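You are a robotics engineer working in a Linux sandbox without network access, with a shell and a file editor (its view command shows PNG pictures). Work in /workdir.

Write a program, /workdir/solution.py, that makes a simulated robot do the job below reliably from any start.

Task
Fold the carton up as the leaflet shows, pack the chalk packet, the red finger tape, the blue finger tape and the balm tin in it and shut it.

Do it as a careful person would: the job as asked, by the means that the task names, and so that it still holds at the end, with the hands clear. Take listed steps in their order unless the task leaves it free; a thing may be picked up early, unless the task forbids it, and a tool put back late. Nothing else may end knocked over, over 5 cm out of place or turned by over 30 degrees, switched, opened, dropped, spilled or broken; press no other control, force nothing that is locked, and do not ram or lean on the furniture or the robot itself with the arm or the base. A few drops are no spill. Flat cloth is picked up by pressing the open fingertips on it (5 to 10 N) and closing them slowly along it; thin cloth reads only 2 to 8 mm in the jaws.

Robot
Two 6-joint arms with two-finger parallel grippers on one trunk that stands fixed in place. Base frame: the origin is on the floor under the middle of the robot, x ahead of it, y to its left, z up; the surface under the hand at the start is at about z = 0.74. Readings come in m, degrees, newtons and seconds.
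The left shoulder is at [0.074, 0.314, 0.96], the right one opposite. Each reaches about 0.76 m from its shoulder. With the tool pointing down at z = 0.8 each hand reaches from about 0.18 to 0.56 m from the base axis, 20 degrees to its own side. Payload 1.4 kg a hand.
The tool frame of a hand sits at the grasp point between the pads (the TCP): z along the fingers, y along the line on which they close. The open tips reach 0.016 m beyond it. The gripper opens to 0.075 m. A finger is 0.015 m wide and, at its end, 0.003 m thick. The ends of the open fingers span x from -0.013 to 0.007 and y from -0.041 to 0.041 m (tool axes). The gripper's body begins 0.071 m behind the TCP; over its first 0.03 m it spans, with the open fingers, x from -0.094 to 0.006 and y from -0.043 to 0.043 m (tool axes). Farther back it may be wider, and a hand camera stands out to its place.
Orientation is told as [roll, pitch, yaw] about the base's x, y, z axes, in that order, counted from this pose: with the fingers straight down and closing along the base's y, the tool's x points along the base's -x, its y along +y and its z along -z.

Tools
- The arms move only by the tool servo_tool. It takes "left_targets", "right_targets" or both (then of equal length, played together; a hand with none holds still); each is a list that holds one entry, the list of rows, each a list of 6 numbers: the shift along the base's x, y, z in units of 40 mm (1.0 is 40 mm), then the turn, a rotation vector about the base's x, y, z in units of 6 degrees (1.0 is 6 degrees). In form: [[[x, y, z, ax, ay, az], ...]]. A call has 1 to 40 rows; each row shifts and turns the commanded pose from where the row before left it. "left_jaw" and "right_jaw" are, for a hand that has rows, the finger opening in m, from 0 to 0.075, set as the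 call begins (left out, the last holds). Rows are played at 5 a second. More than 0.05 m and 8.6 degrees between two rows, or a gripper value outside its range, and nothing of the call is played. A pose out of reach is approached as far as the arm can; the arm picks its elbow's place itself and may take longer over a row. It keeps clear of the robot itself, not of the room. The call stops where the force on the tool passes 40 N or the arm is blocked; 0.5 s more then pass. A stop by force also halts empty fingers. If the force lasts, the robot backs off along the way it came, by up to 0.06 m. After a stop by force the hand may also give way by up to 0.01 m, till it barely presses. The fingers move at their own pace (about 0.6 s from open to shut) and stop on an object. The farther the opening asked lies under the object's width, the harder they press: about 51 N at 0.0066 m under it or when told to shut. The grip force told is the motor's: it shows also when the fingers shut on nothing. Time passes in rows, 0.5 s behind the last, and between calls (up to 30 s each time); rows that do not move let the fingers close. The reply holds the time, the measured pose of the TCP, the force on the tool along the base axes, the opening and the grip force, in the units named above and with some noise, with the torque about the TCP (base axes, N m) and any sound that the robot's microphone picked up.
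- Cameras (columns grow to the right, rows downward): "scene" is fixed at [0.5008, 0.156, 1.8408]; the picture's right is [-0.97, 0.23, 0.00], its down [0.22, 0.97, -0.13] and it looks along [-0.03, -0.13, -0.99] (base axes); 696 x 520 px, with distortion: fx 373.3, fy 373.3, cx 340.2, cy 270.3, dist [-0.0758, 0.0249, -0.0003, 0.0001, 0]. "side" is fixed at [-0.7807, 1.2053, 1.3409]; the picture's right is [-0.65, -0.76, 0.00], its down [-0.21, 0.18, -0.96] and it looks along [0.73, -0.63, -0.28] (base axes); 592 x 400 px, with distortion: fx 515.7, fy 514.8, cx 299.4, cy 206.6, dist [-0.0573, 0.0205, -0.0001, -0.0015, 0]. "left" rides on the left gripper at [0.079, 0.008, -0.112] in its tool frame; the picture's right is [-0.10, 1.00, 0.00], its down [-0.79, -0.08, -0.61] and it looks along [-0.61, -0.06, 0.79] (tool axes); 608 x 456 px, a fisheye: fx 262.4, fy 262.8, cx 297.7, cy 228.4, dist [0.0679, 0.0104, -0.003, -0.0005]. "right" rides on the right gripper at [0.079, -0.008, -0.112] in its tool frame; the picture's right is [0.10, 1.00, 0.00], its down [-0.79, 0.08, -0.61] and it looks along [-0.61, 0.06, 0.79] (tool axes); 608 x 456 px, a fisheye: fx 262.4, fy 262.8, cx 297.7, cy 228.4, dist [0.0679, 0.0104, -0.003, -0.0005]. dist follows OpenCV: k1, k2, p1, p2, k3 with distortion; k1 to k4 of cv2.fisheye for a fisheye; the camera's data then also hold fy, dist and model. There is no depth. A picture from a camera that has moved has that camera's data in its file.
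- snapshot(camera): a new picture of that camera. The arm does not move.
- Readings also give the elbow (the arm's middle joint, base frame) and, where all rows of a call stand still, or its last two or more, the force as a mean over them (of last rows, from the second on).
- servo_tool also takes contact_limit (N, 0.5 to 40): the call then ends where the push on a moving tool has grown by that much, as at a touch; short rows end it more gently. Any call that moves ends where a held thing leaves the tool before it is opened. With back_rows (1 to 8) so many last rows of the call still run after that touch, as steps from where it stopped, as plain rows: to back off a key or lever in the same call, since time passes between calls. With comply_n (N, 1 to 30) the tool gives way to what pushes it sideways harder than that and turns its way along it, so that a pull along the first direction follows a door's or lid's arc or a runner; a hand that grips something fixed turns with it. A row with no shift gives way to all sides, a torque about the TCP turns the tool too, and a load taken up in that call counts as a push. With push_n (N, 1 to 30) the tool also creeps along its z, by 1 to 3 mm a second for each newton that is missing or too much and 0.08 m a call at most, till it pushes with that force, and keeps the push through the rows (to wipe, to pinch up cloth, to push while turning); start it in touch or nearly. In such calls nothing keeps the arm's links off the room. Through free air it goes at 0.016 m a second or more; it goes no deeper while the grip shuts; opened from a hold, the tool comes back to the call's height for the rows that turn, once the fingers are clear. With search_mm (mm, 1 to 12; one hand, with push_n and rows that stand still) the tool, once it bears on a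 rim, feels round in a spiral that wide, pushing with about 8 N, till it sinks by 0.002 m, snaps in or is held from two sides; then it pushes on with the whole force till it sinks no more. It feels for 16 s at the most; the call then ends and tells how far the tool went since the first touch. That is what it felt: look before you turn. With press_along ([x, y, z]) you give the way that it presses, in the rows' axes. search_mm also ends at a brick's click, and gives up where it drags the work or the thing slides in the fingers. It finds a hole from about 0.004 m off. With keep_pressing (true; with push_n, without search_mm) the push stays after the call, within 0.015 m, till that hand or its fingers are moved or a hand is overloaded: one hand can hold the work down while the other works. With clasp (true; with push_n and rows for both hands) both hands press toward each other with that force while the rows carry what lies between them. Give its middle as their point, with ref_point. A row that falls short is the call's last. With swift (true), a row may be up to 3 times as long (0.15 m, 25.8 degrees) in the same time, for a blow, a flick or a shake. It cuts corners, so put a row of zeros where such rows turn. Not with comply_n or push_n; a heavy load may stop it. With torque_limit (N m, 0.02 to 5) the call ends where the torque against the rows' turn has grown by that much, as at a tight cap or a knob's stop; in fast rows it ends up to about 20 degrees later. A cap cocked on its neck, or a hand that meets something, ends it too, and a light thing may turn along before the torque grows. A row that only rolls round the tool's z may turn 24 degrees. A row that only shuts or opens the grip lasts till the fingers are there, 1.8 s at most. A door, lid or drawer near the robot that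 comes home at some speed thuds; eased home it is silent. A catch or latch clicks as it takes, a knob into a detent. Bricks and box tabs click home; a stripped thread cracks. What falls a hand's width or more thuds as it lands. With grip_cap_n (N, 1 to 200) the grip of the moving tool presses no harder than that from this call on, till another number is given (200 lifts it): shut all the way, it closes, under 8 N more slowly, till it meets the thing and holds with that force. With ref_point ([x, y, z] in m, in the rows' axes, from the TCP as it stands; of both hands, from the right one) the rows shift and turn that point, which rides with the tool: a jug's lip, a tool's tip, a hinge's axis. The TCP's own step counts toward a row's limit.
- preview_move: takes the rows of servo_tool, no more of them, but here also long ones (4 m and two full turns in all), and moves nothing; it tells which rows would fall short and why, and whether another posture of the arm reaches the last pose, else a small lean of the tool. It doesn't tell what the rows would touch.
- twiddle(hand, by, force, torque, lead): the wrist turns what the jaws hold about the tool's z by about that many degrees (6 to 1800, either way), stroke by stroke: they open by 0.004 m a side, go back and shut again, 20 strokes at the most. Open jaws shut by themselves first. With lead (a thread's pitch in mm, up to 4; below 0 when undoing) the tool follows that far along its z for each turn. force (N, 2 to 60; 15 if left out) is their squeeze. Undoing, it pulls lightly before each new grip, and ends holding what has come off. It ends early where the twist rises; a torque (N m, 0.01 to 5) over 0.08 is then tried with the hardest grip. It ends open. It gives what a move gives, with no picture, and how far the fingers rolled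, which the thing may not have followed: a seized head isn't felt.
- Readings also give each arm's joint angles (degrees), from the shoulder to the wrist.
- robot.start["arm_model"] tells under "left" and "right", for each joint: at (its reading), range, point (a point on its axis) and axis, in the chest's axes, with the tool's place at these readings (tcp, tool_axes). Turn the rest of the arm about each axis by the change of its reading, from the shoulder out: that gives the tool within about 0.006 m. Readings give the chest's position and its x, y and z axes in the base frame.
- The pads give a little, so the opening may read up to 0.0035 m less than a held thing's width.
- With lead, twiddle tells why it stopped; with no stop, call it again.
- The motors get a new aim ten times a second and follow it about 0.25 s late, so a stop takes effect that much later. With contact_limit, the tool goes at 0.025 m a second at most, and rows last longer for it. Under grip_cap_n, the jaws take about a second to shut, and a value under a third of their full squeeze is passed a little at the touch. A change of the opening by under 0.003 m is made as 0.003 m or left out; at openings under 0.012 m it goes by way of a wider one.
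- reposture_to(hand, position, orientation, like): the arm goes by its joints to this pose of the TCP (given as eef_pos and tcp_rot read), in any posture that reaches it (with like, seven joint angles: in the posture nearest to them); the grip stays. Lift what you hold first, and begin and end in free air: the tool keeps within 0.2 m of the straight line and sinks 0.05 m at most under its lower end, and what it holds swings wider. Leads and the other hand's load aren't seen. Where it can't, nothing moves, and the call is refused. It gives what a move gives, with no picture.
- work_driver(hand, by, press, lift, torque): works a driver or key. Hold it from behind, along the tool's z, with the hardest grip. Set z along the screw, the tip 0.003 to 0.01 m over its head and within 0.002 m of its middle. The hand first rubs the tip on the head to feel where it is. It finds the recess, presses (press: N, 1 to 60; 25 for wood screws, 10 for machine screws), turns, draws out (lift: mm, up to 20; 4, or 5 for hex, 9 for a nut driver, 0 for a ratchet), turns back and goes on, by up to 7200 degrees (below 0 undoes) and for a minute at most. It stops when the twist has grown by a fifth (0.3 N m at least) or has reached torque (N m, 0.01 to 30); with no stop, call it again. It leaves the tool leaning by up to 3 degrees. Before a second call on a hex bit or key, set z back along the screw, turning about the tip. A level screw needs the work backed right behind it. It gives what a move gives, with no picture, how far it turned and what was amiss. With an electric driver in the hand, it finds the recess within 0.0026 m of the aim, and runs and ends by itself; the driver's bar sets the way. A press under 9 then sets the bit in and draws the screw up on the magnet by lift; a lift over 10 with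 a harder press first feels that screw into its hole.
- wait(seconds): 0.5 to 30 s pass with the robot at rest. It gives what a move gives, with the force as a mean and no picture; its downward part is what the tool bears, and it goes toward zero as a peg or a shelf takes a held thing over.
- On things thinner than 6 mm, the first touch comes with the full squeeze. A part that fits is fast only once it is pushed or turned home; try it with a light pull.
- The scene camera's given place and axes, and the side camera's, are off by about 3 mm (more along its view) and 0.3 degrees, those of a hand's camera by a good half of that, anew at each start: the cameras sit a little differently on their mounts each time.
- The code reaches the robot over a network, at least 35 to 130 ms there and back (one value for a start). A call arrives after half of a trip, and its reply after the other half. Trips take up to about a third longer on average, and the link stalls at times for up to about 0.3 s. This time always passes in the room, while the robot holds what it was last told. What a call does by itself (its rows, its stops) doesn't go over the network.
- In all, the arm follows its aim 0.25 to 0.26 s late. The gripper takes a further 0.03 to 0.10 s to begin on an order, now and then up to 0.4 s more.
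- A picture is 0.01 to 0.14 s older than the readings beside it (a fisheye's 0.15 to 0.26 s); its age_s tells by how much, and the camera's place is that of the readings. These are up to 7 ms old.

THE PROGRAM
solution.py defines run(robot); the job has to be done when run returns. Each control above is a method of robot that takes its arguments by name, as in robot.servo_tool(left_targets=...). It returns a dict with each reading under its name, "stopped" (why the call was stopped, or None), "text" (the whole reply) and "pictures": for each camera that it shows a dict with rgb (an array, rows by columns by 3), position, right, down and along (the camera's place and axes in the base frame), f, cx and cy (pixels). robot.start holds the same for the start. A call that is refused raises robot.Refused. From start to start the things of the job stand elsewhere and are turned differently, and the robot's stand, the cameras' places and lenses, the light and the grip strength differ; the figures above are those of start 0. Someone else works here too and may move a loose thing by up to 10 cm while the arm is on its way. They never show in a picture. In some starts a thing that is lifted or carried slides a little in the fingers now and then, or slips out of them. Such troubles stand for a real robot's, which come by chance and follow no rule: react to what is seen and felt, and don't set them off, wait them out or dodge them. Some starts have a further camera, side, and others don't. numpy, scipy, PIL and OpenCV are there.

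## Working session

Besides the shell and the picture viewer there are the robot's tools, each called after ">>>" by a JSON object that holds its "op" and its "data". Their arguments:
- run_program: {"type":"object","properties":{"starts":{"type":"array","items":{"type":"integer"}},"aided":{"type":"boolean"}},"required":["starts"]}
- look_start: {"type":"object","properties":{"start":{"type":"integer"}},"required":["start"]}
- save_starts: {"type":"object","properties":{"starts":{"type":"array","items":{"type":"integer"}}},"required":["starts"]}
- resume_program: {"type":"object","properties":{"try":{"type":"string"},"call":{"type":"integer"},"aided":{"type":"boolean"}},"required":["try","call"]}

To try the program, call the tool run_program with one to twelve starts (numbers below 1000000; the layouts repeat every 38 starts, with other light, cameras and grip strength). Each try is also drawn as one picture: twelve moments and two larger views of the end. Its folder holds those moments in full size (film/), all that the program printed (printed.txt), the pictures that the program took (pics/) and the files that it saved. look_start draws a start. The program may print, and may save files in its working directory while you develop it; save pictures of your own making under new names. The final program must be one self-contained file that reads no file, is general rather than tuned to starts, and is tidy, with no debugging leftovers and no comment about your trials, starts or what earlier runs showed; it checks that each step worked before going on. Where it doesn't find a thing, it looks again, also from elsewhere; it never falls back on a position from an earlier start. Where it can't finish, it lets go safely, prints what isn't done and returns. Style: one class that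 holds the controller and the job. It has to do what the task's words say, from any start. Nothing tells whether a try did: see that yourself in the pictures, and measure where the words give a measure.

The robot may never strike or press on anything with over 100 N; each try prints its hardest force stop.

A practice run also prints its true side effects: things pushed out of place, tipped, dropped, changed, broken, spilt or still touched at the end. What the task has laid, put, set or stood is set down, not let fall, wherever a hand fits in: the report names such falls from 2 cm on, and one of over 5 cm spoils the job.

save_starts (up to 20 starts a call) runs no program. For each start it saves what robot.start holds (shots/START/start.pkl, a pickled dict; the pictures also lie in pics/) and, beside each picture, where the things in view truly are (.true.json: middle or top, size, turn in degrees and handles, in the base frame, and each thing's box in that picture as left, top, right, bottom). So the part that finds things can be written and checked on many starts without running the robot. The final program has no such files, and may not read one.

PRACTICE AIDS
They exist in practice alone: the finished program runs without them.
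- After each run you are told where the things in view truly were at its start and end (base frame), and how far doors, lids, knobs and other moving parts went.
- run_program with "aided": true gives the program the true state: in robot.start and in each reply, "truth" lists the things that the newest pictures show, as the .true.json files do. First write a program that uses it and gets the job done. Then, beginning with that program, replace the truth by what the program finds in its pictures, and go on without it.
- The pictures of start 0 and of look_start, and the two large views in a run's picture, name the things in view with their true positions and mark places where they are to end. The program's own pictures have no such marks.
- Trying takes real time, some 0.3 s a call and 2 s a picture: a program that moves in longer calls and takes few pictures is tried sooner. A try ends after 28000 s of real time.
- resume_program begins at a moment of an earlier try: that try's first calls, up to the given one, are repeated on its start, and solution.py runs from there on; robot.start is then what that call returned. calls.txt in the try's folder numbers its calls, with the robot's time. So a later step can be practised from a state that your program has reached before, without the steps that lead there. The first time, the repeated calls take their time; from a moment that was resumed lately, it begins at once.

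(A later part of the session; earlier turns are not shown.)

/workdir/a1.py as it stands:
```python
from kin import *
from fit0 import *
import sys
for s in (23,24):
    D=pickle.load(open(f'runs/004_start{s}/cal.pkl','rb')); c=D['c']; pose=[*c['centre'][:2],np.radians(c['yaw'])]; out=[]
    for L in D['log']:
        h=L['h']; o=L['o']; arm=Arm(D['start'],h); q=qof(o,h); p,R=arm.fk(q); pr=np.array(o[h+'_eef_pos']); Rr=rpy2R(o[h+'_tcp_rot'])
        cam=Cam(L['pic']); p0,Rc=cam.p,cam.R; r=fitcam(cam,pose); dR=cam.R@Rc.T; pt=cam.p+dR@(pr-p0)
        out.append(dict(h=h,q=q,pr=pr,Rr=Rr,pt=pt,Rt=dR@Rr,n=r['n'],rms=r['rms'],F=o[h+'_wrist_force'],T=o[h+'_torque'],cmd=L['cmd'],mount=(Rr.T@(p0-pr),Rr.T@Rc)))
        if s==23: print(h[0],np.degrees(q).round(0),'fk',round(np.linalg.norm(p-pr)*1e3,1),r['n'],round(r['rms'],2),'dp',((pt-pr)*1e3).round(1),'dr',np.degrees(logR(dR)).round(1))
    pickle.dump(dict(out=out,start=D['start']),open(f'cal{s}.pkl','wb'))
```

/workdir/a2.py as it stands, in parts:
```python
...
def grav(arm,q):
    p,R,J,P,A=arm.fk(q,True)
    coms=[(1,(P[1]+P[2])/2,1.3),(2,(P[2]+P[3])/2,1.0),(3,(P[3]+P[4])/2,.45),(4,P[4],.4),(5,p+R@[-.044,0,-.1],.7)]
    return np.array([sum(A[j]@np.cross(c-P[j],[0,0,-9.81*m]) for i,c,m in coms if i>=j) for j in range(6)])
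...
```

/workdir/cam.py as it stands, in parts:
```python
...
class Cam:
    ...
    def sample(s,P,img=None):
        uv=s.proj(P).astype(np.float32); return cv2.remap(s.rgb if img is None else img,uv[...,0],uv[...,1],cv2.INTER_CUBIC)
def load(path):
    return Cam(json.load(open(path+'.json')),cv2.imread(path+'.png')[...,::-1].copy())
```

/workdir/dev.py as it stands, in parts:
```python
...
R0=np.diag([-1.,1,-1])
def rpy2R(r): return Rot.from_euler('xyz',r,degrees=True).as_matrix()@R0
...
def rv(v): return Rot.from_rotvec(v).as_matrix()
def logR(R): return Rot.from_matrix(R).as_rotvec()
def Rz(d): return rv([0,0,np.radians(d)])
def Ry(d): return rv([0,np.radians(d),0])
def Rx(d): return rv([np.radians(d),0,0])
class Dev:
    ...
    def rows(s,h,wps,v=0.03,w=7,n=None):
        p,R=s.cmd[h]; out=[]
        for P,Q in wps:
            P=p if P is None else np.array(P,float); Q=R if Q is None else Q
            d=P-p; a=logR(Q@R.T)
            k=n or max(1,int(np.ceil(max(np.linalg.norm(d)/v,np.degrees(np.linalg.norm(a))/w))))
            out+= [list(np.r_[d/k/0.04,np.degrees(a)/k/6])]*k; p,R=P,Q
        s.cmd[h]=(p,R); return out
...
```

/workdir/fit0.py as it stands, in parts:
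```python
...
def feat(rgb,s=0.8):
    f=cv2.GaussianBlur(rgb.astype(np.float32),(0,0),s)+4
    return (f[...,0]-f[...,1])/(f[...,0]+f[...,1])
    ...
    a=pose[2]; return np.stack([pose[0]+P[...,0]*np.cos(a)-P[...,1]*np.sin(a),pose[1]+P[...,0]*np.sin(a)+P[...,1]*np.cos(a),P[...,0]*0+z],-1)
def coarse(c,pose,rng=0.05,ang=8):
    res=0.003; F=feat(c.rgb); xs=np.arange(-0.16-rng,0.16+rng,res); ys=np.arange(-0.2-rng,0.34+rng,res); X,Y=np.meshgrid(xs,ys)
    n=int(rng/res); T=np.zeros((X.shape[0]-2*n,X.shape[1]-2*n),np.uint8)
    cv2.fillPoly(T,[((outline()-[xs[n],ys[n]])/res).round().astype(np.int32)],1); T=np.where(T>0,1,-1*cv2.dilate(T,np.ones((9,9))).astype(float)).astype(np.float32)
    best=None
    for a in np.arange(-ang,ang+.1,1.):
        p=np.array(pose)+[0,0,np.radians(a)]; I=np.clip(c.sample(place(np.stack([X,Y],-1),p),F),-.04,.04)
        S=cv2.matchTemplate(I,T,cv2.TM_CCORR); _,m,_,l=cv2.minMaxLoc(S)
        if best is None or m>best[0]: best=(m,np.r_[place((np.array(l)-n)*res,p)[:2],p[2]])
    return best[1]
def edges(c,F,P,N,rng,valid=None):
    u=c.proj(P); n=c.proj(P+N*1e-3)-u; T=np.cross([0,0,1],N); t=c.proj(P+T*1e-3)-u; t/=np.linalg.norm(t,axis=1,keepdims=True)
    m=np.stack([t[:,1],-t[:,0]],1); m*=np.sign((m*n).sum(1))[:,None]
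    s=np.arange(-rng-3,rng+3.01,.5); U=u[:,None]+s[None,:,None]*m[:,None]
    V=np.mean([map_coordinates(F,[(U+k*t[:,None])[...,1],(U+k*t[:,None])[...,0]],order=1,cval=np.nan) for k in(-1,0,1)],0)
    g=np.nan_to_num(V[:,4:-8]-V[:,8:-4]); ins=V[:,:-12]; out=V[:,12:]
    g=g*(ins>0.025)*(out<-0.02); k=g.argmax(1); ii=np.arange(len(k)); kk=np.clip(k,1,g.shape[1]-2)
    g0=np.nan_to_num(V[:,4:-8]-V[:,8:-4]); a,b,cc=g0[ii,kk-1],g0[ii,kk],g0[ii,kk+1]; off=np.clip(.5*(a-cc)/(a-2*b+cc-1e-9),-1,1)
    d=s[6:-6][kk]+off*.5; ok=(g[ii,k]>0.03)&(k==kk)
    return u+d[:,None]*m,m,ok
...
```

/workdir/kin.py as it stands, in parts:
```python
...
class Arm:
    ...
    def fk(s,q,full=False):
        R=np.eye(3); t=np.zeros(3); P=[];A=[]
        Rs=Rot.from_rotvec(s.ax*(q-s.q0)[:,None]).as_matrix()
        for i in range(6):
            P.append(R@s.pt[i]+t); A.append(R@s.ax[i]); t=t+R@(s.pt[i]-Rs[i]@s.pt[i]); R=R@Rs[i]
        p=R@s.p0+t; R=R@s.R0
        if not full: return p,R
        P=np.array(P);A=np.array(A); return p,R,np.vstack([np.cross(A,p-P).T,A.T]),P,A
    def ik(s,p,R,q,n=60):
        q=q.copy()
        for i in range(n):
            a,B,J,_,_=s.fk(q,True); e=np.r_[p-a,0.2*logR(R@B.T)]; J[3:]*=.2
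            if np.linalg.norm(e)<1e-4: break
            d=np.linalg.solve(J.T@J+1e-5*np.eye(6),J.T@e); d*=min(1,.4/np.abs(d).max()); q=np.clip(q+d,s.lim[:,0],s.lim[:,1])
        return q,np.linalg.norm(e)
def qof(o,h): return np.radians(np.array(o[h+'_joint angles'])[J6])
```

```bash
cd /workdir; grep -v "^{'stopped': None, 'time'" runs/005_start23/log.txt | cut -c1-420
```

```text
left t 2.0 p [0.3011 0.3008 0.95  ] err mm [1.1 0.8 0. ] deg [0.5 1.1 0.3] F [1.6, -0.7, 0.6] w 0.0749 None
right t 2.0 p [ 0.2986 -0.247   0.9496] err mm [-1.4  3.  -0.4] deg [-0.7  1.2 -1.4] F [3.1, 0.6, 0.4] w 0.0749 None
left t 6.5 p [0.3033 0.3039 0.9505] err mm [3.3 3.9 0.5] deg [  0.6  -0.1 -23.2] F [1.9, -0.2, 0.1] w 0.0749 None
left t 12.0 p [0.3008 0.3021 0.9496] err mm [ 0.8  2.1 -0.4] deg [  0.1   0.5 -19.4] F [3.5, -0.1, 0.7] w 0.0749 None
left t 13.8 p [0.301  0.2992 0.9057] err mm [ 1.  -0.8  5.7] deg [ 0.2 -0.7 -0.7] F [-0.7, -0.1, 1.3] w 0.0749 None
left t 14.5 p [0.3008 0.299  0.9057] err mm [ 0.8 -1.   3.7] deg [ 0.2 -0.7 -0.6] F [-1.3, -0.5, 0.8] w 0.0749 None
left t 15.2 p [0.3006 0.2992 0.9058] err mm [ 0.6 -0.8  1.8] deg [ 0.2 -0.6 -0.6] F [-0.9, -0.5, 0.1] w 0.0749 None
left t 16.0 p [0.3001 0.2993 0.9059] err mm [ 0.1 -0.7 -2.1] deg [ 0.2 -0.4 -0.6] F [-1.2, 0.7, -1.3] w 0.0749 None
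left t 16.7 p [0.2972 0.2993 0.9069] err mm [-2.8 -0.7 -5.1] deg [ 0.2  0.2 -0.6] F [-2.8, 0.7, -1.4] w 0.0749 None
left t 17.4 p [0.2975 0.2992 0.9103] err mm [-2.5 -0.8 -5.7] deg [ 0.2  0.4 -0.6] F [-1.6, -0.7, -2.3] w 0.0749 None
left t 18.2 p [0.2974 0.2992 0.9102] err mm [-2.6 -0.8 -1.8] deg [ 0.2  0.4 -0.6] F [0.0, -0.1, -0.7] w 0.0749 None
left t 18.9 p [0.2984 0.2992 0.9097] err mm [-1.6 -0.8  1.7] deg [ 0.2  0.2 -0.6] F [-0.9, -0.7, 0.3] w 0.0749 None
left t 19.7 p [0.3002 0.2992 0.906 ] err mm [ 0.2 -0.8  6. ] deg [ 0.2 -0.5 -0.6] F [0.4, 0.2, 1.9] w 0.0749 None
left t 20.4 p [0.301  0.2992 0.8983] err mm [ 1.  -0.8  6.3] deg [ 0.2 -0.5 -0.5] F [-1.3, -0.4, 0.9] w 0.0749 None
left t 21.1 p [0.3014 0.2992 0.8944] err mm [ 1.4 -0.8  6.4] deg [ 0.2 -0.7 -0.5] F [-0.5, -0.8, 0.9] w 0.0749 None
left t 23.6 p [0.3273 0.0631 0.803 ] err mm [-2.7  3.1  3. ] deg [-0.3  0.4 -0.8] F [-3.2, 2.5, 0.9] w 0.0 None
left t 27.3 p [0.333  0.0572 0.7596] err mm [ 3.  -2.8 19.6] deg [-1.  -0.4 -0.1] F [-0.6, 0.3, 1.2] w 0.0 stopped in row 16 (left hand): the force on the tool changed by as much as was asked; the commanded pose now lies on the row's line, as far along as the tool got
{'stopped': "stopped in row 16 (left hand): the force on the tool changed by as much as was asked; the commanded pose now lies on the row's line, as far along as the tool got", 'time': 27.3, 'stopped in row 16 (left hand)': "the force on the tool changed by as much as was asked; the commanded pose now lies on the row's line, as far along as the tool got"}
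left t 28.1 p [0.3329 0.0573 0.7597] err mm [-0.1  0.1  0.1] deg [-0.  -0.  -0.1] F [-0.7, -0.2, 1.4] w 0.0 None
left t 28.8 p [0.3332 0.0573 0.7594] err mm [0.2 0.1 3.8] deg [0. 0. 0.] F [0.3, 0.0, 1.7] w 0.0 None
left t 29.5 p [0.3331 0.0569 0.7591] err mm [ 0.1 -0.3  7.5] deg [-0.  -0.  -0.1] F [-0.1, 1.1, 2.1] w 0.0 None
left t 30.3 p [0.3329 0.0571 0.7586] err mm [-0.1 -0.1 11. ] deg [-0.  -0.  -0.1] F [-0.5, 2.1, 4.5] w 0.0 None
left t 31.0 p [0.3328 0.057  0.7582] err mm [-0.2 -0.2 14.6] deg [-0.  -0.  -0.1] F [-1.7, 1.5, 5.9] w 0.0 None
left t 31.8 p [0.3331 0.0571 0.7581] err mm [ 0.1 -0.1 18.5] deg [0. 0. 0.] F [-1.5, 2.2, 9.0] w 0.0 None
left t 32.5 p [0.3332 0.0572 0.7578] err mm [ 0.2  0.  22.2] deg [0. 0. 0.] F [-2.6, 2.5, 10.9] w 0.0 None
left t 33.2 p [0.3332 0.0574 0.7575] err mm [ 0.2  0.2 25.9] deg [0. 0. 0.] F [-2.5, 2.8, 13.7] w 0.0 None
left t 34.4 p [0.3266 0.0623 0.7866] err mm [ -3.4   2.3 -13.4] deg [-0.1  0.8 -0.2] F [-0.8, 1.4, -1.1] w 0.0 None
left t 37.0 p [0.3575 0.1971 0.7948] err mm [-2.5 -2.9 -5.2] deg [0.4 1.2 0.1] F [2.6, -1.1, 0.2] w 0.0 None
right t 37.0 p [0.3588 0.0026 0.8042] err mm [-1.2  2.6  4.2] deg [ 0.4 -0.6 -1.7] F [-2.8, -2.5, 0.0] w 0.0 None
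yaw40 left hand would fall short: row 5, 6, 7, 8, 9, 10, 11, 12, 13, 14, 15, 16, 17, 18, 19, 20, 21, 22, 23, 24 (row 5: the arm would meet the other arm; short by 0.006 m and 0.0 degrees; no clear posture reaches the last pose from here)
yaw0 left hand would fall short: row 10, 11, 12, 13, 14, 15, 16, 17, 18, 19, 20, 21, 22, 23, 24 (row 10: the arm would meet the other arm; short by 0.004 m and 0.0 degrees; no clear posture reaches the last pose from here)
yaw90 tilt20 left hand would fall short: row 13, 14, 15, 16, 17, 18, 19, 20, 21, 22, 23, 24 (row 13: the arm would meet the other arm; short by 0.009 m and 0.0 degrees; no clear posture reaches the last pose from here)
yaw60 tilt30 left hand would fall short: row 18, 19, 20, 21, 22, 23, 24 (row 18: the arm would meet the other arm; short by 0.009 m and 0.0 degrees; no clear posture reaches the last pose from here; it does with the tool turned by [-9.0, -27.0, 11.0] degrees about the base
roll25 left hand would fall short: row 24 (row 24: the arm would meet the other arm; short by 0.007 m and 0.0 degrees; no clear posture reaches the last pose from here; it does with the tool turned by [-15.0, 0.0, 0.0] degrees about the base axes)
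```

```bash
cd /workdir; sed -i 's/g=g\*(ins>0.025)\*(out<-0.02)/g=g*(ins>c.mid+0.02)*(out<c.mid-0.02)/' fit0.py
python3 - <<'E'
import re
s=open('/workdir/fit0.py').read()
s=s.replace("def coarse(c,pose,rng=0.05,ang=8):\n    res=0.003; F=feat(c.rgb);","def coarse(c,pose,rng=0.05,ang=8):\n    res=0.003; F=feat(c.rgb); v=F[(c.rgb.sum(2)>120)]; c.mid=(np.percentile(v,8)+np.percentile(v,92))/2; F=F-c.mid;")
open('/workdir/fit0.py','w').write(s)
E
python3 a1.py >/dev/null
cat > a5.py <<'E'
from kin import *
from scipy.optimize import least_squares
exec(open('a2.py').read().split('for s in')[0])
for s in (23,24):
    D=pickle.load(open(f'cal{s}.pkl','rb'))
    for h in('left','right'):
        arm=Arm(D['start'],h); S=[x for x in D['out'] if x['h']==h]; prev=S[0]['q']
        for x in S: x['mv']=np.sign(x['q']-prev); prev=x['q']
        S=[x for x in S if x['rms']<.42 and x['n']>130]
        G=np.array([grav(arm,x['q']) for x in S]); qm=np.mean([x['q'] for x in S],0); Gm=G.mean(0)
        print(s,h,len(S))
        for mode in('o','og','oG','ob','ogG','ogGb','ol','oGl','ogGm'):
            def res(z,raw=False):
                r=[]
                for x,g in zip(S,G):
                    dq=z[:6]+z[6:12]*(x['q']-qm)*('g' in mode)+z[12:18]*(g-Gm)*.1*('G' in mode)+z[18:24]*x['mv']*('b' in mode)
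                    a,A=arm.fk(x['q']); b,B,_,P,_=arm.fk(x['q']+dq,True)
                    if 'l' in mode: b=b+z[30:33]*.3+z[33]*(P[2]-P[1])+z[34]*(P[3]-P[2]); B=rv(np.r_[z[35:37],0])@B; b=P[0]+rv(np.r_[z[35:37],0])@(b-P[0])
                    if 'm' in mode: b=b+B@z[24:27]*.1; B=B@rv(z[27:30]*.2)
                    r.append(np.r_[(x['pt']-x['pr']-(b-a))*1e3,np.degrees(logR(x['Rt']@x['Rr'].T@A@B.T))*4])
                if raw: return np.array(r)
                return np.r_[np.ravel(r),z[6:]*30]
            z=least_squares(res,np.zeros(37),loss='soft_l1').x; r=res(z,True)
            print('  ',mode.ljust(5),'med',np.median(abs(r),0).round(2),'rms',np.sqrt((r**2).mean(0)).round(1), *(['gain',z[6:12].round(3),'G',np.degrees(z[13:17]*.1).round(2),'b',np.degrees(z[18:24]).round(2)] if mode=='ogGb' else []))
E
python3 a5.py
```

```text
23 left 20
   o     med [1.22 2.27 1.07 0.65 0.39 0.71] rms [3.1 3.2 2.5 1.4 1.2 1.4]
   og    med [1.15 1.51 0.84 0.95 0.41 1.04] rms [2.  2.1 2.1 1.6 0.9 1.9]
   oG    med [1.63 2.1  0.81 0.93 0.55 0.74] rms [3.  3.  2.  1.6 0.9 1.4]
   ob    med [1.23 1.81 0.78 0.86 0.71 0.82] rms [2.6 2.5 2.3 1.3 1.1 1.7]
   ogG   med [1.36 1.49 0.77 0.86 0.45 1.07] rms [2.  2.1 2.2 1.6 0.9 2. ]
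   ogGb  med [1.35 1.51 0.95 0.72 0.54 1.14] rms [1.9 1.9 2.3 1.5 0.9 2. ] gain [-0.029 -0.002  0.011 -0.001 -0.015 -0.001] G [0.01 0.19 0.12 0.01] b [-0.04 -0.03 -0.08 -0.07  0.12  0.05]
   ol    med [1.   1.04 0.58 0.5  0.53 0.58] rms [2.2 1.7 1.4 1.2 1.  1.3]
   oGl   med [0.95 0.87 0.55 0.62 0.66 0.54] rms [2.1 1.7 1.3 1.1 0.8 1.3]
   ogGm  med [0.4  0.77 0.79 0.57 0.49 0.98] rms [1.6 1.5 2.4 1.6 0.6 1.8]
23 right 21
   o     med [0.77 0.89 0.68 0.64 0.72 1.09] rms [1.3 1.2 1.1 0.9 1.3 1.1]
   og    med [0.56 0.81 0.65 0.79 0.45 0.64] rms [1.3 1.1 1.  1.1 1.  0.9]
   oG    med [0.55 0.88 0.72 0.67 0.68 1.13] rms [1.1 1.2 1.1 1.  1.1 1.2]
   ob    med [0.77 0.97 0.54 0.62 0.67 0.74] rms [1.3 1.2 1.  0.8 1.2 0.9]
   ogG   med [0.54 0.8  0.84 0.64 0.41 0.69] rms [1.2 1.1 1.  1.1 1.  0.9]
   ogGb  med [0.63 0.83 0.55 0.54 0.48 0.49] rms [1.1 1.2 0.9 0.9 1.  0.7] gain [-0.004 -0.008 -0.007 -0.008  0.002 -0.002] G [0.01 0.1  0.04 0.  ] b [-0.05 -0.08  0.02 -0.04 -0.07 -0.13]
   ol    med [0.4  0.54 0.51 0.34 0.4  0.51] rms [0.8 1.  0.6 0.7 1.1 0.6]
   oGl   med [0.43 0.67 0.46 0.35 0.42 0.52] rms [0.8 1.  0.5 0.5 0.9 0.7]
   ogGm  med [0.42 0.41 0.78 0.43 0.64 0.59] rms [1.  0.8 1.  0.7 0.8 0.9]
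24 left 21
   o     med [1.02 1.27 1.61 0.77 0.72 0.63] rms [1.6 1.7 1.5 1.2 1.4 1. ]
   og    med [1.08 0.81 0.46 0.79 0.71 0.59] rms [1.6 1.4 1.  1.1 1.  0.9]
   oG    med [0.92 1.13 0.55 0.79 0.71 0.62] rms [1.6 1.6 0.9 1.1 1.1 1. ]
   ob    med [0.78 0.77 1.32 0.44 0.61 0.55] rms [1.3 1.3 1.5 1.3 1.1 0.8]
   ogG   med [0.63 0.78 0.54 0.88 0.65 0.61] rms [1.6 1.4 0.8 1.2 0.8 0.9]
   ogGb  med [0.87 0.77 0.48 0.67 0.51 0.6 ] rms [1.3 1.2 0.9 1.2 0.8 0.9] gain [-0.    -0.    -0.    -0.009 -0.004  0.   ] G [0.12 0.2  0.06 0.  ] b [-0.18 -0.1  -0.1  -0.09 -0.2  -0.06]
   ol    med [0.85 0.76 0.63 0.46 0.51 0.46] rms [1.4 1.6 1.  0.7 1.  0.8]
   oGl   med [0.59 0.71 0.61 0.64 0.21 0.52] rms [1.2 1.4 0.8 0.7 0.5 0.8]
   ogGm  med [0.87 0.69 0.47 0.79 0.55 0.7 ] rms [1.3 1.  0.7 1.2 0.8 0.9]
24 right 18
   o     med [1.62 1.62 1.06 0.59 0.5  0.89] rms [2.1 2.6 1.6 0.8 1.2 1.2]
   og    med [1.69 0.75 0.92 0.66 0.43 0.96] rms [2.2 1.8 1.3 1.1 0.5 1.4]
   oG    med [1.53 1.5  1.1  0.61 0.36 0.9 ] rms [1.9 2.5 1.4 1.  0.6 1.3]
   ob    med [1.47 1.55 0.72 0.7  0.66 0.51] rms [2.  1.9 1.1 1.  1.  0.7]
   ogG   med [1.61 0.72 1.07 0.62 0.46 0.97] rms [2.2 1.7 1.3 1.1 0.5 1.4]
   ogGb  med [1.22 0.76 0.99 0.79 0.45 0.44] rms [2.1 1.5 1.1 1.1 0.6 0.7] gain [-0.007 -0.007  0.003 -0.009  0.002  0.002] G [ 0.04  0.01  0.06 -0.  ] b [-0.14 -0.07  0.07  0.05 -0.12 -0.26]
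   ol    med [1.08 0.59 0.53 0.74 0.41 0.73] rms [1.5 1.  1.  0.8 0.8 0.8]
   oGl   med [0.73 0.74 0.49 0.52 0.35 0.73] rms [1.3 1.  0.9 0.8 0.6 0.8]
   ogGm  med [1.38 0.66 0.64 0.47 0.34 0.98] rms [1.4 1.5 0.9 0.9 0.5 1.3]
```

```bash
cd /workdir
cat > ctl.py <<'E'
from kin import *
import sys
FR=np.radians([.4,1.35,1.2,1.05,.8,.58])
def grav(P,A,p,R):
    C=np.array([(P[1]+P[2])/2,(P[2]+P[3])/2,(P[3]+P[4])/2,P[4],p+R@[-.044,0,-.1]]); m=np.array([1.3,1,.45,.4,.7])
    M=np.cumsum(m[::-1])[::-1]; S=np.cumsum((C*m[:,None])[::-1],0)[::-1]
    return np.r_[0,np.einsum('ij,ij->i',A[1:],np.cross(S-M[:,None]*P[1:],[0,0,-9.81]))]
SIG=np.r_[np.radians([2]*6),np.radians([.1,.2,.5,.5]),[.004]*3,np.radians([.4]*2),[.006]*2,[.002]*3]
class TArm(Arm):
    z=np.zeros(len(SIG))
    def true(s,q,z=None):
        z=s.z if z is None else z
        p,R,J,P,A=s.fk(q,True); g=grav(P,A,p,R)-[0,9,5,.5,0,0]
        p,R,J,P,A=s.fk(q+z[:6]+np.r_[0,z[6:10],0]*g,True); T=rv(np.r_[z[13:15],0])
        p=p+z[15]*(P[2]-P[1])+z[16]*(P[3]-P[2])+R@z[17:20]
        return P[0]+T@(p-P[0])+z[10:13],T@R
    def calib(s,S):
        from scipy.optimize import least_squares
        def res(u):
            r=[]
            for x in S:
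                a,A=s.fk(x['q']); b,B=s.true(x['q'],u*SIG); r.append(np.r_[(x['pt']-x['pr']-(b-a))*1e3,np.degrees(logR(x['Rt']@x['Rr'].T@A@B.T))*4])
            return np.r_[np.ravel(r),u]
        s.z=least_squares(res,s.z*0,loss='soft_l1').x*SIG
    def tik(s,p,R,q):
        q=q.copy()
        for i in range(40):
            a,B=s.true(q); J=s.fk(q,True)[2]; e=np.r_[p-a,0.2*logR(R@B.T)]; J[3:]*=.2
            if np.linalg.norm(e)<1e-4: break
            d=np.linalg.solve(J.T@J+1e-5*np.eye(6),J.T@e); d*=min(1,.4/np.abs(d).max()); q=np.clip(q+d,s.lim[:,0]+.06,s.lim[:,1]-.06)
        return q,np.linalg.norm(e)
class Ctl:
    def __init__(s,robot,seed,state=None):
        s.r=robot; s.o=robot.start; s.f=open('log.txt','w'); s.arm={}; D=pickle.load(open(f'/workdir/cal{seed}.pkl','rb')); s.k=0; s.hist=[]
        for h in('left','right'):
            a=s.arm[h]=TArm(D['start'],h)
            try: a.z=np.load(f'/workdir/z{seed}{h}.npy')
            except Exception: a.calib([x for x in D['out'] if x['h']==h and x['rms']<.42 and x['n']>130]); np.save(f'/workdir/z{seed}{h}.npy',a.z)
        s.qc={h:s.q(h) for h in s.arm}; s.qd={h:s.q(h) for h in s.arm}; s.sg={h:np.zeros(6) for h in s.arm}
        if state:
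            s.qc,s.qd,s.sg=pickle.load(open(f'/workdir/runs/{state[0]}/states.pkl','rb'))[state[1]]; s.k=state[1]
        s.states={}; s.pics=[]
    def log(s,*a): print(*a,file=s.f,flush=True)
    def q(s,h):
        return s.arm[h].ik(np.array(s.o[h+'_eef_pos']),rpy2R(s.o[h+'_tcp_rot']),qof(s.o,h),3)[0]*.5+.5*qof(s.o,h)
    def pose(s,h): return s.arm[h].true(s.q(h))
    def aim(s,h): return s.arm[h].true(s.qd[h])
    def tip(s,h,t=(0,0,.016)): p,R=s.pose(h); return p+R@t
    def count(s):
        s.k+=1; s.states[s.k]=pickle.loads(pickle.dumps((s.qc,s.qd,s.sg))); pickle.dump(s.states,open('states.pkl','wb'))
    def path(s,h,wps,v,w,t):
        a=s.arm[h]; q=s.qd[h]; p,R=a.true(q); p=p+R@t; Q=[]
        for P,B in wps:
            P=p if P is None else np.array(P,float); B=R if B is None else B; d=P-p; r=logR(B@R.T)
            n=max(1,int(np.ceil(max(np.linalg.norm(d)/v,np.degrees(np.linalg.norm(r))/w))))
            for i in range(1,n+1):
                Ri=rv(r*i/n)@R; q,e=a.tik(p+d*i/n-Ri@t,Ri,q); Q.append(q)
                if e>2e-3: s.log('!! IK',h,round(e,4),np.degrees(q).round(0))
            p,R=P,B
        return Q
    def jpath(s,h,P,B,t=(0,0,.016),seed=None):
        a=s.arm[h]; q0=s.qd[h]; P=np.array(P,float)
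        if seed is None: seed=np.radians([0,30,100,30,90,0]); seed[0]=q0[0]
        q,e=a.tik(P-B@t,B,seed)
        if e>2e-3: s.log('!! IK',h,round(e,4),np.degrees(q).round(0))
        n=int(np.ceil(np.abs(q-q0).max()/np.radians(4)))+1
        return [q0+(q-q0)*i/n for i in range(1,n+1)]
    def play(s,Q,lj=None,rj=None,tag='',t=(0,0,.016),ff=1,**kw):
        N=max(len(x) for x in Q.values()); rows={}
        for h,L in Q.items():
            a=s.arm[h]; rows[h]=[]; p,R=a.fk(s.qc[h])
            for q in L:
                s.sg[h]=np.clip(s.sg[h]+(q-s.qd[h])/np.radians(.15),-1,1); s.qd[h]=q; s.qc[h]=np.clip(q+ff*FR*s.sg[h],a.lim[:,0]+.02,a.lim[:,1]-.02)
                P,B=a.fk(s.qc[h]); d=P-p; r=np.degrees(logR(B@R.T)); n=int(max(np.linalg.norm(d)/.048,np.linalg.norm(r)/8.4))+1
                rows[h]+=[list(map(float,np.r_[d/.04,r/6]/n))]*n; p,R=P,B
        N=max(len(r) for r in rows.values())
        for i in range(0,N,40):
            a=dict(kw)
            for h,r in rows.items(): a[h+'_targets']=[(r+[[0.]*6]*N)[i:min(N,i+40)]]
            if lj is not None: a['left_jaw']=lj
            if rj is not None: a['right_jaw']=rj
            s.o=s.r.servo_tool(**a); s.count()
        for h in Q:
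            p,R=s.pose(h); P,B=s.aim(h); s.hist.append((h,s.qd[h],s.qc[h],s.q(h),s.sg[h]))
            s.log(s.k,tag,h[0],'tip',((p+R@t)*1e3).round(1),'err',((p+R@t-P-B@t)*1e3).round(1),'dq',np.degrees(s.q(h)-s.qd[h]).round(1),'F',s.o[h+'_wrist_force'],'w',round(s.o[h+'_width']*1e3,1),s.o['stopped'] or '',*[f'{k}:{v}' for k,v in s.o.items() if 'sound' in k or 'short' in k or 'hear' in k])
    def go(s,left=None,right=None,v=.02,w=5,t=(0,0,.016),**kw):
        s.play({h:s.path(h,x if isinstance(x,list) else [x],v,w,np.array(t)) for h,x in(('left',left),('right',right)) if x is not None},t=np.array(t),**kw)
    def jgo(s,left=None,right=None,t=(0,0,.016),**kw):
        s.play({h:s.jpath(h,*x,t=np.array(t)) for h,x in(('left',left),('right',right)) if x is not None},t=np.array(t),**kw)
    def snap(s,c):
        o=s.r.snapshot(camera=c); s.count(); s.truth=o.get('truth') or []; pic=o['pictures'][c]
        cv2.imwrite(f'p{s.k:03d}{c[:2]}.png',pic['rgb'][...,::-1])
        s.pics.append(dict(k=s.k,c=c,pic=pic,pose={h:s.pose(h) for h in s.arm},read={h:(np.array(s.o[h+'_eef_pos']),rpy2R(s.o[h+'_tcp_rot'])) for h in s.arm},truth=s.truth,w={h:s.o[h+'_width'] for h in s.arm}))
        s.state(s.truth,c); return pic
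    def state(s,T,c=''):
        s.log(s.k,'  ',c,' '.join(f"{''.join(w[0] for w in t['name'].split()[1:])}={t['now']:.0f}" for t in T if 'now' in t and abs(t['now'])>.5),*[(t['centre'],t['yaw'],t['tilt']) for t in T if t['name']=='carton'])
    def done(s): pickle.dump(s.pics,open('pics.pkl','wb')); pickle.dump(s.hist,open('hist.pkl','wb'))
def tool(z,x):
    z=np.array(z,float); z/=np.linalg.norm(z); x=np.array(x,float); x=x-z*(x@z); x/=np.linalg.norm(x); return np.stack([x,np.cross(z,x),z],1)
E
cat > solution.py <<'E'
import sys; sys.path.insert(0,'/workdir')
from ctl import *
def run(robot):
    c=Ctl(robot,23)
    c.go(left=([.36,.14,.90],Rz(-90)@Ry(-35)@R0),right=([.36,-.02,.90],R0))
    for tag,R,j in[('side',Ry(0)@Rx(30)@R0,0.0),('side open',Rx(30)@R0,0.075),('front',Rx(30)@Rz(90)@R0,0.075),('front',Rx(30)@Rz(90)@R0,0.0),('f2',Rx(30)@Rz(45)@R0,0.0)]:
        c.go(right=([.36,.07,.80],R),left=([.36,.17,.83],Rz(-90)@Ry(-15)@R0),rj=j,lj=.075,tag=tag); c.go(right=(None,None)); c.snap('left')
    c.go(right=([.36,-.02,.86],R0),left=([.36,.2,.86],R0))
    rng=np.random.default_rng(0)
    for i in range(16):
        c.go(left=([.36+rng.uniform(-.08,.08),.2+rng.uniform(-.03,.05),.83+rng.uniform(-.04,.04)],Rx(rng.uniform(-20,0))@Ry(rng.uniform(-20,10))@R0),right=([.36+rng.uniform(-.08,.08),-.05+rng.uniform(-.03,.03),.83+rng.uniform(-.04,.04)],Rx(rng.uniform(0,20))@Ry(rng.uniform(-20,10))@R0),v=[.02,.008][i%2],w=[5,2][i%2])
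    c.done()
E
```

```text
(no output)
```

>>> {"op": "run_program", "data": {"starts": [23]}}

```text
start 23: the program ran to its end; ended at 70 s after 33 calls; force stops 0; side effects: none; picture: runs/006_start23/film.png
truly, at the start (base frame, m): carton middle [0.348, 0.058, 0.741], turned -174.0 degrees; chalk packet middle [0.317, 0.348, 0.752], turned -179.0 degrees; carton inside top [0.348, 0.057, 0.743], turned -174.0 degrees; finger tape middle [0.357, 0.425, 0.75], turned -7.0 degrees; finger tape middle [0.62, -0.343, 0.75], turned 4.0 degrees; balm tin middle [0.534, -0.228, 0.75], turned 34.0 degrees; carton inner wall middle [0.332, 0.219, 0.741], turned to -0.0 degrees (shut 90.0, open 0.0); carton wall top middle [0.335, 0.192, 0.741], turned to -0.0 degrees (shut 90.0, open 0.0); carton front wall middle [0.338, 0.164, 0.741], turned to -0.0 degrees (shut 90.0, open 0.0); carton left front ear middle [0.458, 0.177, 0.741], turned to -0.0 degrees (shut 90.0, open 0.0); carton right back ear middle [0.238, -0.059, 0.741], turned to 0.0 degrees (shut 90.0, open 0.0); carton right front ear middle [0.217, 0.153, 0.741], turned to -0.0 degrees (shut 90.0, open 0.0); carton right lid wing middle [0.259, -0.162, 0.741], turned to 0.0 degrees (shut 90.0, open 0.0); carton back wall middle [0.359, -0.047, 0.741], turned to -0.0 degrees (shut 90.0, open 0.0); carton right side middle [0.228, 0.046, 0.741], turned to 0.0 degrees (shut 90.0, open 0.0); carton lid middle [0.369, -0.148, 0.741], turned to 0.0 degrees (shut 90.0, open 0.0)
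truly, at the end (base frame, m): carton middle [0.348, 0.058, 0.741], turned -174.0 degrees; chalk packet middle [0.317, 0.348, 0.752], turned -179.0 degrees; carton inside top [0.348, 0.057, 0.743], turned -174.0 degrees; finger tape middle [0.357, 0.425, 0.75], turned -7.0 degrees; finger tape middle [0.62, -0.343, 0.75], turned 4.0 degrees; balm tin middle [0.534, -0.228, 0.75], turned 34.0 degrees; carton back wall middle [0.359, -0.047, 0.741], turned to -0.0 degrees (shut 90.0, open 0.0); carton inner wall middle [0.332, 0.219, 0.741], turned to -0.0 degrees (shut 90.0, open 0.0); carton wall top middle [0.335, 0.192, 0.741], turned to -0.0 degrees (shut 90.0, open 0.0); carton front wall middle [0.338, 0.164, 0.741], turned to -0.0 degrees (shut 90.0, open 0.0); carton right front ear middle [0.217, 0.153, 0.741], turned to -0.0 degrees (shut 90.0, open 0.0); carton left back ear middle [0.479, -0.035, 0.741], turned to 0.0 degrees (shut 90.0, open 0.0); carton lid middle [0.369, -0.148, 0.741], turned to 0.0 degrees (shut 90.0, open 0.0); carton left side middle [0.469, 0.07, 0.741], turned to 0.0 degrees (shut 90.0, open 0.0); carton left lid wing middle [0.479, -0.14, 0.741], turned to 0.0 degrees (shut 90.0, open 0.0); carton right back ear middle [0.238, -0.059, 0.741], turned to 0.0 degrees (shut 90.0, open 0.0)
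truly, parts that move: carton inner wall turns from 90 (shut) to 0 (open) degrees: -0 at the start, -0 to -0 on the way, -0 at the end; carton wall top turns from 90 (shut) to 0 (open) degrees: -0 at the start, -0 to -0 on the way, -0 at the end; carton front wall turns from 90 (shut) to 0 (open) degrees: -0 at the start, -0 to -0 on the way, -0 at the end; carton left front ear turns from 90 (shut) to 0 (open) degrees: -0 at the start, -0 to -0 on the way, -0 at the end; carton right back ear turns from 90 (shut) to 0 (open) degrees: 0 at the start, 0 to 0 on the way, 0 at the end; carton right front ear turns from 90 (shut) to 0 (open) degrees: -0 at the start, -0 to -0 on the way, -0 at the end; carton right lid wing turns from 90 (shut) to 0 (open) degrees: 0 at the start, 0 to 0 on the way, 0 at the end; carton back wall turns from 90 (shut) to 0 (open) degrees: -0 at the start, -0 to -0 on the way, -0 at the end
```

```bash
cd /workdir; D=runs/006_start23; cut -c1-130 $D/log.txt | tail -n 34 | cut -d' ' -f1-3,7- | awk 'NR%1==0' | sed 's/F.*//' | head -34; cat > fing.py <<'E'
from ctl import *
from cam import *
Ps=pickle.load(open('runs/006_start23/pics.pkl','rb')); o=[]
for P,plane in zip(Ps[:4],[('y',0),('y',-.039),('x',0),('x',0)]):
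    c=Cam(P['pic']); pt,Rt=P['pose']['left']; pr,Rr=P['read']['left']; c.p=pt+Rt@Rr.T@(c.p-pr); c.R=Rt@Rr.T@c.R
    p,R=P['pose']['right']; print('cam in tool',R.T@(c.p-p))
    res=.00025; a=np.arange(-.09,.07,res); z=np.arange(-.09,.03,res); A,Z=np.meshgrid(a,z)
    G=np.stack([A,A*0+plane[1],Z],-1) if plane[0]=='y' else np.stack([A*0+plane[1],A,Z],-1)
    i=c.sample(G@R.T+p)[...,::-1]; i=(255*(i/255)**.5).astype(np.uint8)
    for v in np.arange(-.08,.07,.02): cv2.line(i,(int((v+.09)/res),0),(int((v+.09)/res),999),(255,255,0) if abs(v)>1e-6 else (0,0,255),1); cv2.line(i,(0,int((v+.09)/res)),(999,int((v+.09)/res)),(255,255,0) if abs(v)>1e-6 else (0,0,255),1)
    o.append(i)
cv2.imwrite('m1.png',np.vstack([np.hstack(o[:2]),np.hstack(o[2:])]))
E
python3 fing.py
```

```text
17  l 859. ] err [-0.7  1.4 -1. ] dq [ 0.1 -0.   0.3 -0.2  0.2 -1.2] 
17  r 860. ] err [-1.1 -1.7  0. ] dq [ 0.   0.1 -0.1  0.5  0.3  0.3] 
18  l  791. ] err [ 0.2  2.4 -2.4] dq [-0.1  0.1  0.2 -0.4  0.8  0.4] 
18  r 847.7] err [ 1.1 -4.1 -0.6] dq [-0.5 -0.5  1.1 -0.6  0.1  0. ] 
19  l  859. ] err [-1.6 -0.2  0.4] dq [ 0.2 -0.2  0.2  0.2  0.2  0.1] 
19  r 831.5] err [-3.8 -2.6 -1.8] dq [ 0.1 -0.1  0.6  0.1 -0.1 -0.5] 
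20  l 843.9] err [-2.6  1.1  0.3] dq [-0.2 -0.2  0.2  0.4 -0.3 -0.6] 
20  r 866.9] err [ 0.4 -2.6 -1.6] dq [-0.4  0.4 -0.1  0.4 -0.1 -0.2] 
21  l 799.1] err [ 1.  -1.  -1.7] dq [ 0.2  0.1  0.3 -0.7  0.1  0.4] 
21  r 859. ] err [ 0.6 -3.5 -2.1] dq [-0.3 -0.2  0.6 -0.5  0.3 -0.5] 
22  l  836.7] err [-0.2  0.3 -0.8] dq [ 0.   0.1  0.1 -0.1  0.1 -0.2] 
22  r 836.7] err [ 8.1  4.6 -3.2] dq [-0.1 -0.7  1.5 -3.5 -0.3  0.2] 
23  l 857.8] err [-1.1  0.6 -2.4] dq [ 0.   0.2  0.3 -0.2  0.2  0.1] 
23  r 851.9] err [-3.  -1.7 -1.8] dq [-0.   0.   0.3  0.3 -0.4 -0.5] 
24  l 795.5] err [-5.4  1.6 -1.8] dq [-0.2  0.   0.5  0.5 -0.3 -0.1] 
24  r 863. ] err [ 0.7 -0.8 -2.4] dq [-0.   0.3  0.2 -0.3  0.3  0.3] 
25  l 824.5] err [ 1.4  0.1 -0.7] dq [ 0.   0.1  0.  -0.4  0.1  0.2] 
25  r 867.3] err [-1.3 -2.7 -2.3] dq [-0.1  0.1  0.3  0.2  0.2 -0.2] 
26  l 833. ] err [ 1.4 -0.3  0.6] dq [-0.1  0.1 -0.2 -0.  -0.2 -0.2] 
26  r  862.8] err [ 6.9  6.4 -1.8] dq [ 0.  -0.5  1.  -3.  -0.4  0.1] 
27  l 790.2] err [ 2.9 -1.1 -1. ] dq [ 0.  -0.1  0.1 -0.8 -0.2  0.1] 
27  r -71.  867.6] err [ 4.9  0.  -0.2] dq [-0.1  0.2 -0.4 -0.6  0.3  0. ] 
28  l 854. ] err [-3.5  1.9 -0.1] dq [-0.4 -0.2  0.3  0.5 -0.7 -1.1] 
28  r 861.6] err [-6.1 -1.2 -2.9] dq [ 0.5  0.3  0.4  0.7  0.3 -0. ] 
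29  l 847.3] err [-1.1  0.9 -0.2] dq [-0.  -0.   0.1  0.2  0.2  0.2] 
29  r 791.9] err [-4.4 -3.5 -3.4] dq [ 0.1  0.2  0.2  0.8  0.3 -0.2] 
30  l  867.1] err [-3.8 -0.4 -0.2] dq [-0.3  0.1 -0.1  0.9 -1.  -0.7] 
30  r 806.1] err [ 3.8  6.4 -1.9] dq [ 0.1  0.6 -0.3 -1.5 -0.5 -0.4] 
31  l 852.8] err [ 1.4 -0.9 -2. ] dq [ 0.   0.4  0.1 -0.6 -0.1  0.2] 
31  r 836.9] err [-0.8 -1.7 -3.2] dq [ 0.2  0.2  0.3 -0.1  0.8  0.4] 
32  l 856.8] err [-1.  -0.7 -1.1] dq [ 0.1  0.3 -0.1  0.2 -0.   0.2] 
32  r 853.4] err [ 9.7  3.  -2.4] dq [-0.2 -0.4  0.8 -3.   0.1  0.5] 
33  l 796.1] err [-3.4  0.9 -0.2] dq [-0.  -0.2  0.3  0.5 -0.2 -0.2] 
33  r 797.7] err [-4.3 -2.1 -2.5] dq [ 0.1 -0.1  0.5  0.3  0.  -0.1] 
cam in tool [-0.0091  0.253   0.0051]
cam in tool [-0.009   0.2534  0.0047]
cam in tool [-0.2457  0.0112  0.0117]
cam in tool [-0.2468  0.0199  0.0102]
```

View /workdir/m1.png

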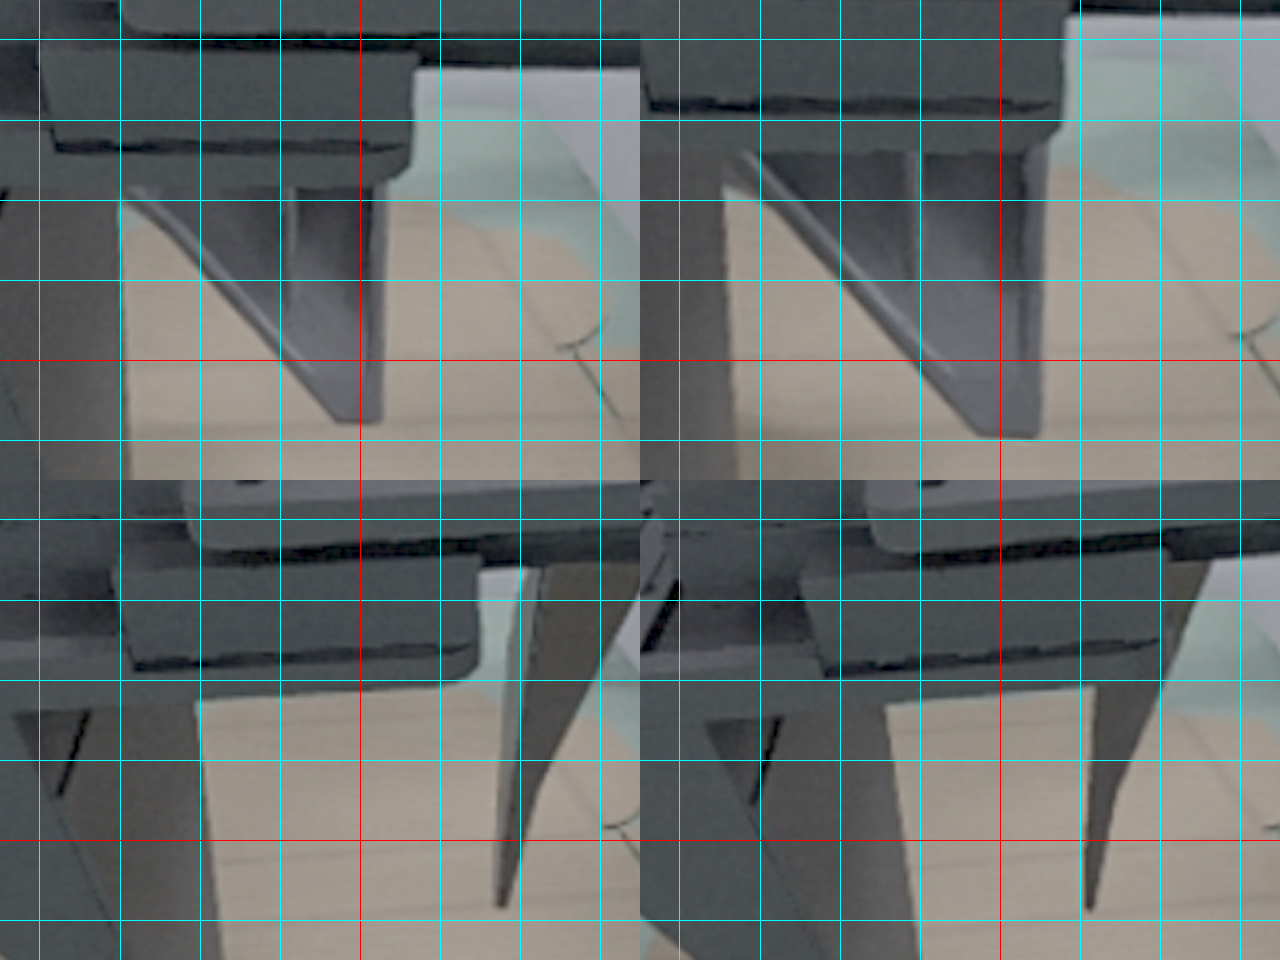

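```bash
cd /workdir; grep -E "front|f2" runs/006_start23/log.txt | grep " r " | sed 's/.*F/F/'
python3 - <<'E'
s=open('/workdir/ctl.py').read()
s=s.replace("""        N=max(len(x) for x in Q.values()); rows={}
""","""        rows={}
        if ease:
            for h,L in Q.items():
                L=np.array([s.qd[h]]+list(L)); n=len(L)-1
                if n>1:
                    m=n+3; sp=np.minimum(1,np.minimum((np.arange(m)+1)/2.5,(m-np.arange(m))/4.)); u=np.cumsum(sp)/sp.sum()*n
                    Q[h]=np.stack([np.interp(u,np.arange(n+1),L[:,j]) for j in range(6)],1)
""").replace("ff=1,**kw):","ff=1,ease=True,**kw):")
s+='''
class Frame:
    def __init__(s,x,y,yaw): s.o=np.array([x,y,.74]); s.R=Rz(yaw)
    def __call__(s,x,y,z): return s.o+s.R@[x,y,z]
    def v(s,x,y,z): return s.R@[x,y,z]
    def inv(s,p): return s.R.T@(p-s.o)
def sd(d): return np.sin(np.radians(d))
def cd(d): return np.cos(np.radians(d))
'''
open('/workdir/ctl.py','w').write(s)
E
cat > solution.py <<'E'
import sys; sys.path.insert(0,'/workdir')
from ctl import *
def run(robot):
    c=Ctl(robot,23); C=Frame(.348,.058,-174)
    Rr=Rx(25)@Rz(6)@R0; Rl=Rz(-84)@R0
    c.go(right=(C(0,.05,.06),Rr),left=(C(-.156,-.04,.06),Rl),rj=0,lj=0)
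    c.go(right=(C(0,.05,.008),Rr),left=(C(-.156,-.04,.008),Rl),v=.008); c.snap('left')
    c.go(right=(C(0,.05,-.010),Rr),left=(C(-.156,-.04,-.002),Rl),v=.004); c.snap('left')
    c.go(left=(C(-.138,-.04,-.001),Rl),v=.004); c.snap('left')
    for a in (5,10,20,30,45,60,75,90):
        r=.042; c.go(left=(C(-.0965-r*cd(a),-.04,r*sd(a)),Rl),v=.004,tag=f'a{a}'); c.snap('left')
    c.go(left=(C(-.15,-.04,.05),Rl),v=.004); c.snap('left')
    c.done()
E
```

```text
F [5.8, 3.7, -1.6] w 74.9 
F [7.8, 4.3, -1.8] w 51.2 
F [-3.3, -3.1, 0.1] w 0.0 
```

>>> {"op": "run_program", "data": {"starts": [23], "aided": true}}

```text
start 23: the program ran to its end; ended at 28 s after 25 calls; force stops 0; side effects: kit box is still touched; picture: runs/007_start23/film.png
truly, at the start (base frame, m): carton middle [0.348, 0.058, 0.741], turned -174.0 degrees; chalk packet middle [0.317, 0.348, 0.752], turned -179.0 degrees; carton inside top [0.348, 0.057, 0.743], turned -174.0 degrees; finger tape middle [0.357, 0.425, 0.75], turned -7.0 degrees; finger tape middle [0.62, -0.343, 0.75], turned 4.0 degrees; balm tin middle [0.534, -0.228, 0.75], turned 34.0 degrees; carton inner wall middle [0.332, 0.219, 0.741], turned to -0.0 degrees (shut 90.0, open 0.0); carton wall top middle [0.335, 0.192, 0.741], turned to -0.0 degrees (shut 90.0, open 0.0); carton front wall middle [0.338, 0.164, 0.741], turned to -0.0 degrees (shut 90.0, open 0.0); carton left front ear middle [0.458, 0.177, 0.741], turned to -0.0 degrees (shut 90.0, open 0.0); carton right back ear middle [0.238, -0.059, 0.741], turned to 0.0 degrees (shut 90.0, open 0.0); carton right front ear middle [0.217, 0.153, 0.741], turned to -0.0 degrees (shut 90.0, open 0.0); carton right lid wing middle [0.259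, -0.162, 0.741], turned to 0.0 degrees (shut 90.0, open 0.0); carton back wall middle [0.359, -0.047, 0.741], turned to -0.0 degrees (shut 90.0, open 0.0); carton right side middle [0.228, 0.046, 0.741], turned to 0.0 degrees (shut 90.0, open 0.0); carton lid middle [0.369, -0.148, 0.741], turned to 0.0 degrees (shut 90.0, open 0.0)
truly, at the end (base frame, m): carton middle [0.348, 0.06, 0.741], turned -174.0 degrees; chalk packet middle [0.317, 0.348, 0.752], turned -179.0 degrees; carton inside top [0.348, 0.058, 0.743], turned -174.0 degrees; finger tape middle [0.357, 0.425, 0.75], turned -7.0 degrees; finger tape middle [0.62, -0.343, 0.75], turned 4.0 degrees; balm tin middle [0.534, -0.228, 0.75], turned 34.0 degrees; carton back wall middle [0.359, -0.046, 0.741], turned to 0.0 degrees (shut 90.0, open 0.0); carton left side middle [0.468, 0.072, 0.742], turned to 1.3 degrees (shut 90.0, open 0.0); carton left front ear middle [0.457, 0.179, 0.742], turned to -0.0 degrees (shut 90.0, open 0.0); carton right back ear middle [0.238, -0.058, 0.741], turned to 0.0 degrees (shut 90.0, open 0.0); carton right side middle [0.227, 0.047, 0.741], turned to 0.0 degrees (shut 90.0, open 0.0); carton left back ear middle [0.479, -0.033, 0.742], turned to 0.0 degrees (shut 90.0, open 0.0); carton lid middle [0.369, -0.146, 0.741], turned to -0.0 degrees (shut 90.0, open 0.0); carton front wall middle [0.337, 0.166, 0.742], turned to 0.0 degrees (shut 90.0, open 0.0); carton right lid wing middle [0.259, -0.161, 0.742], turned to 0.0 degrees (shut 90.0, open 0.0); leaflet middle [0.704, 0.117, 0.873], turned -87.0 degrees
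truly, parts that move: carton inner wall turns from 90 (shut) to 0 (open) degrees: -0 at the start, -0 to -0 on the way, -0 at the end; carton wall top turns from 90 (shut) to 0 (open) degrees: -0 at the start, -0 to -0 on the way, -0 at the end; carton front wall turns from 90 (shut) to 0 (open) degrees: -0 at the start, -0 to -0 on the way, 0 at the end; carton left front ear turns from 90 (shut) to 0 (open) degrees: -0 at the start, -0 to -0 on the way, -0 at the end; carton right back ear turns from 90 (shut) to 0 (open) degrees: 0 at the start, 0 to 0 on the way, 0 at the end; carton right front ear turns from 90 (shut) to 0 (open) degrees: -0 at the start, -0 to -0 on the way, -0 at the end; carton right lid wing turns from 90 (shut) to 0 (open) degrees: 0 at the start, 0 to 0 on the way, 0 at the end; carton back wall turns from 90 (shut) to 0 (open) degrees: -0 at the start, -0 to -0 on the way, 0 at the end
```

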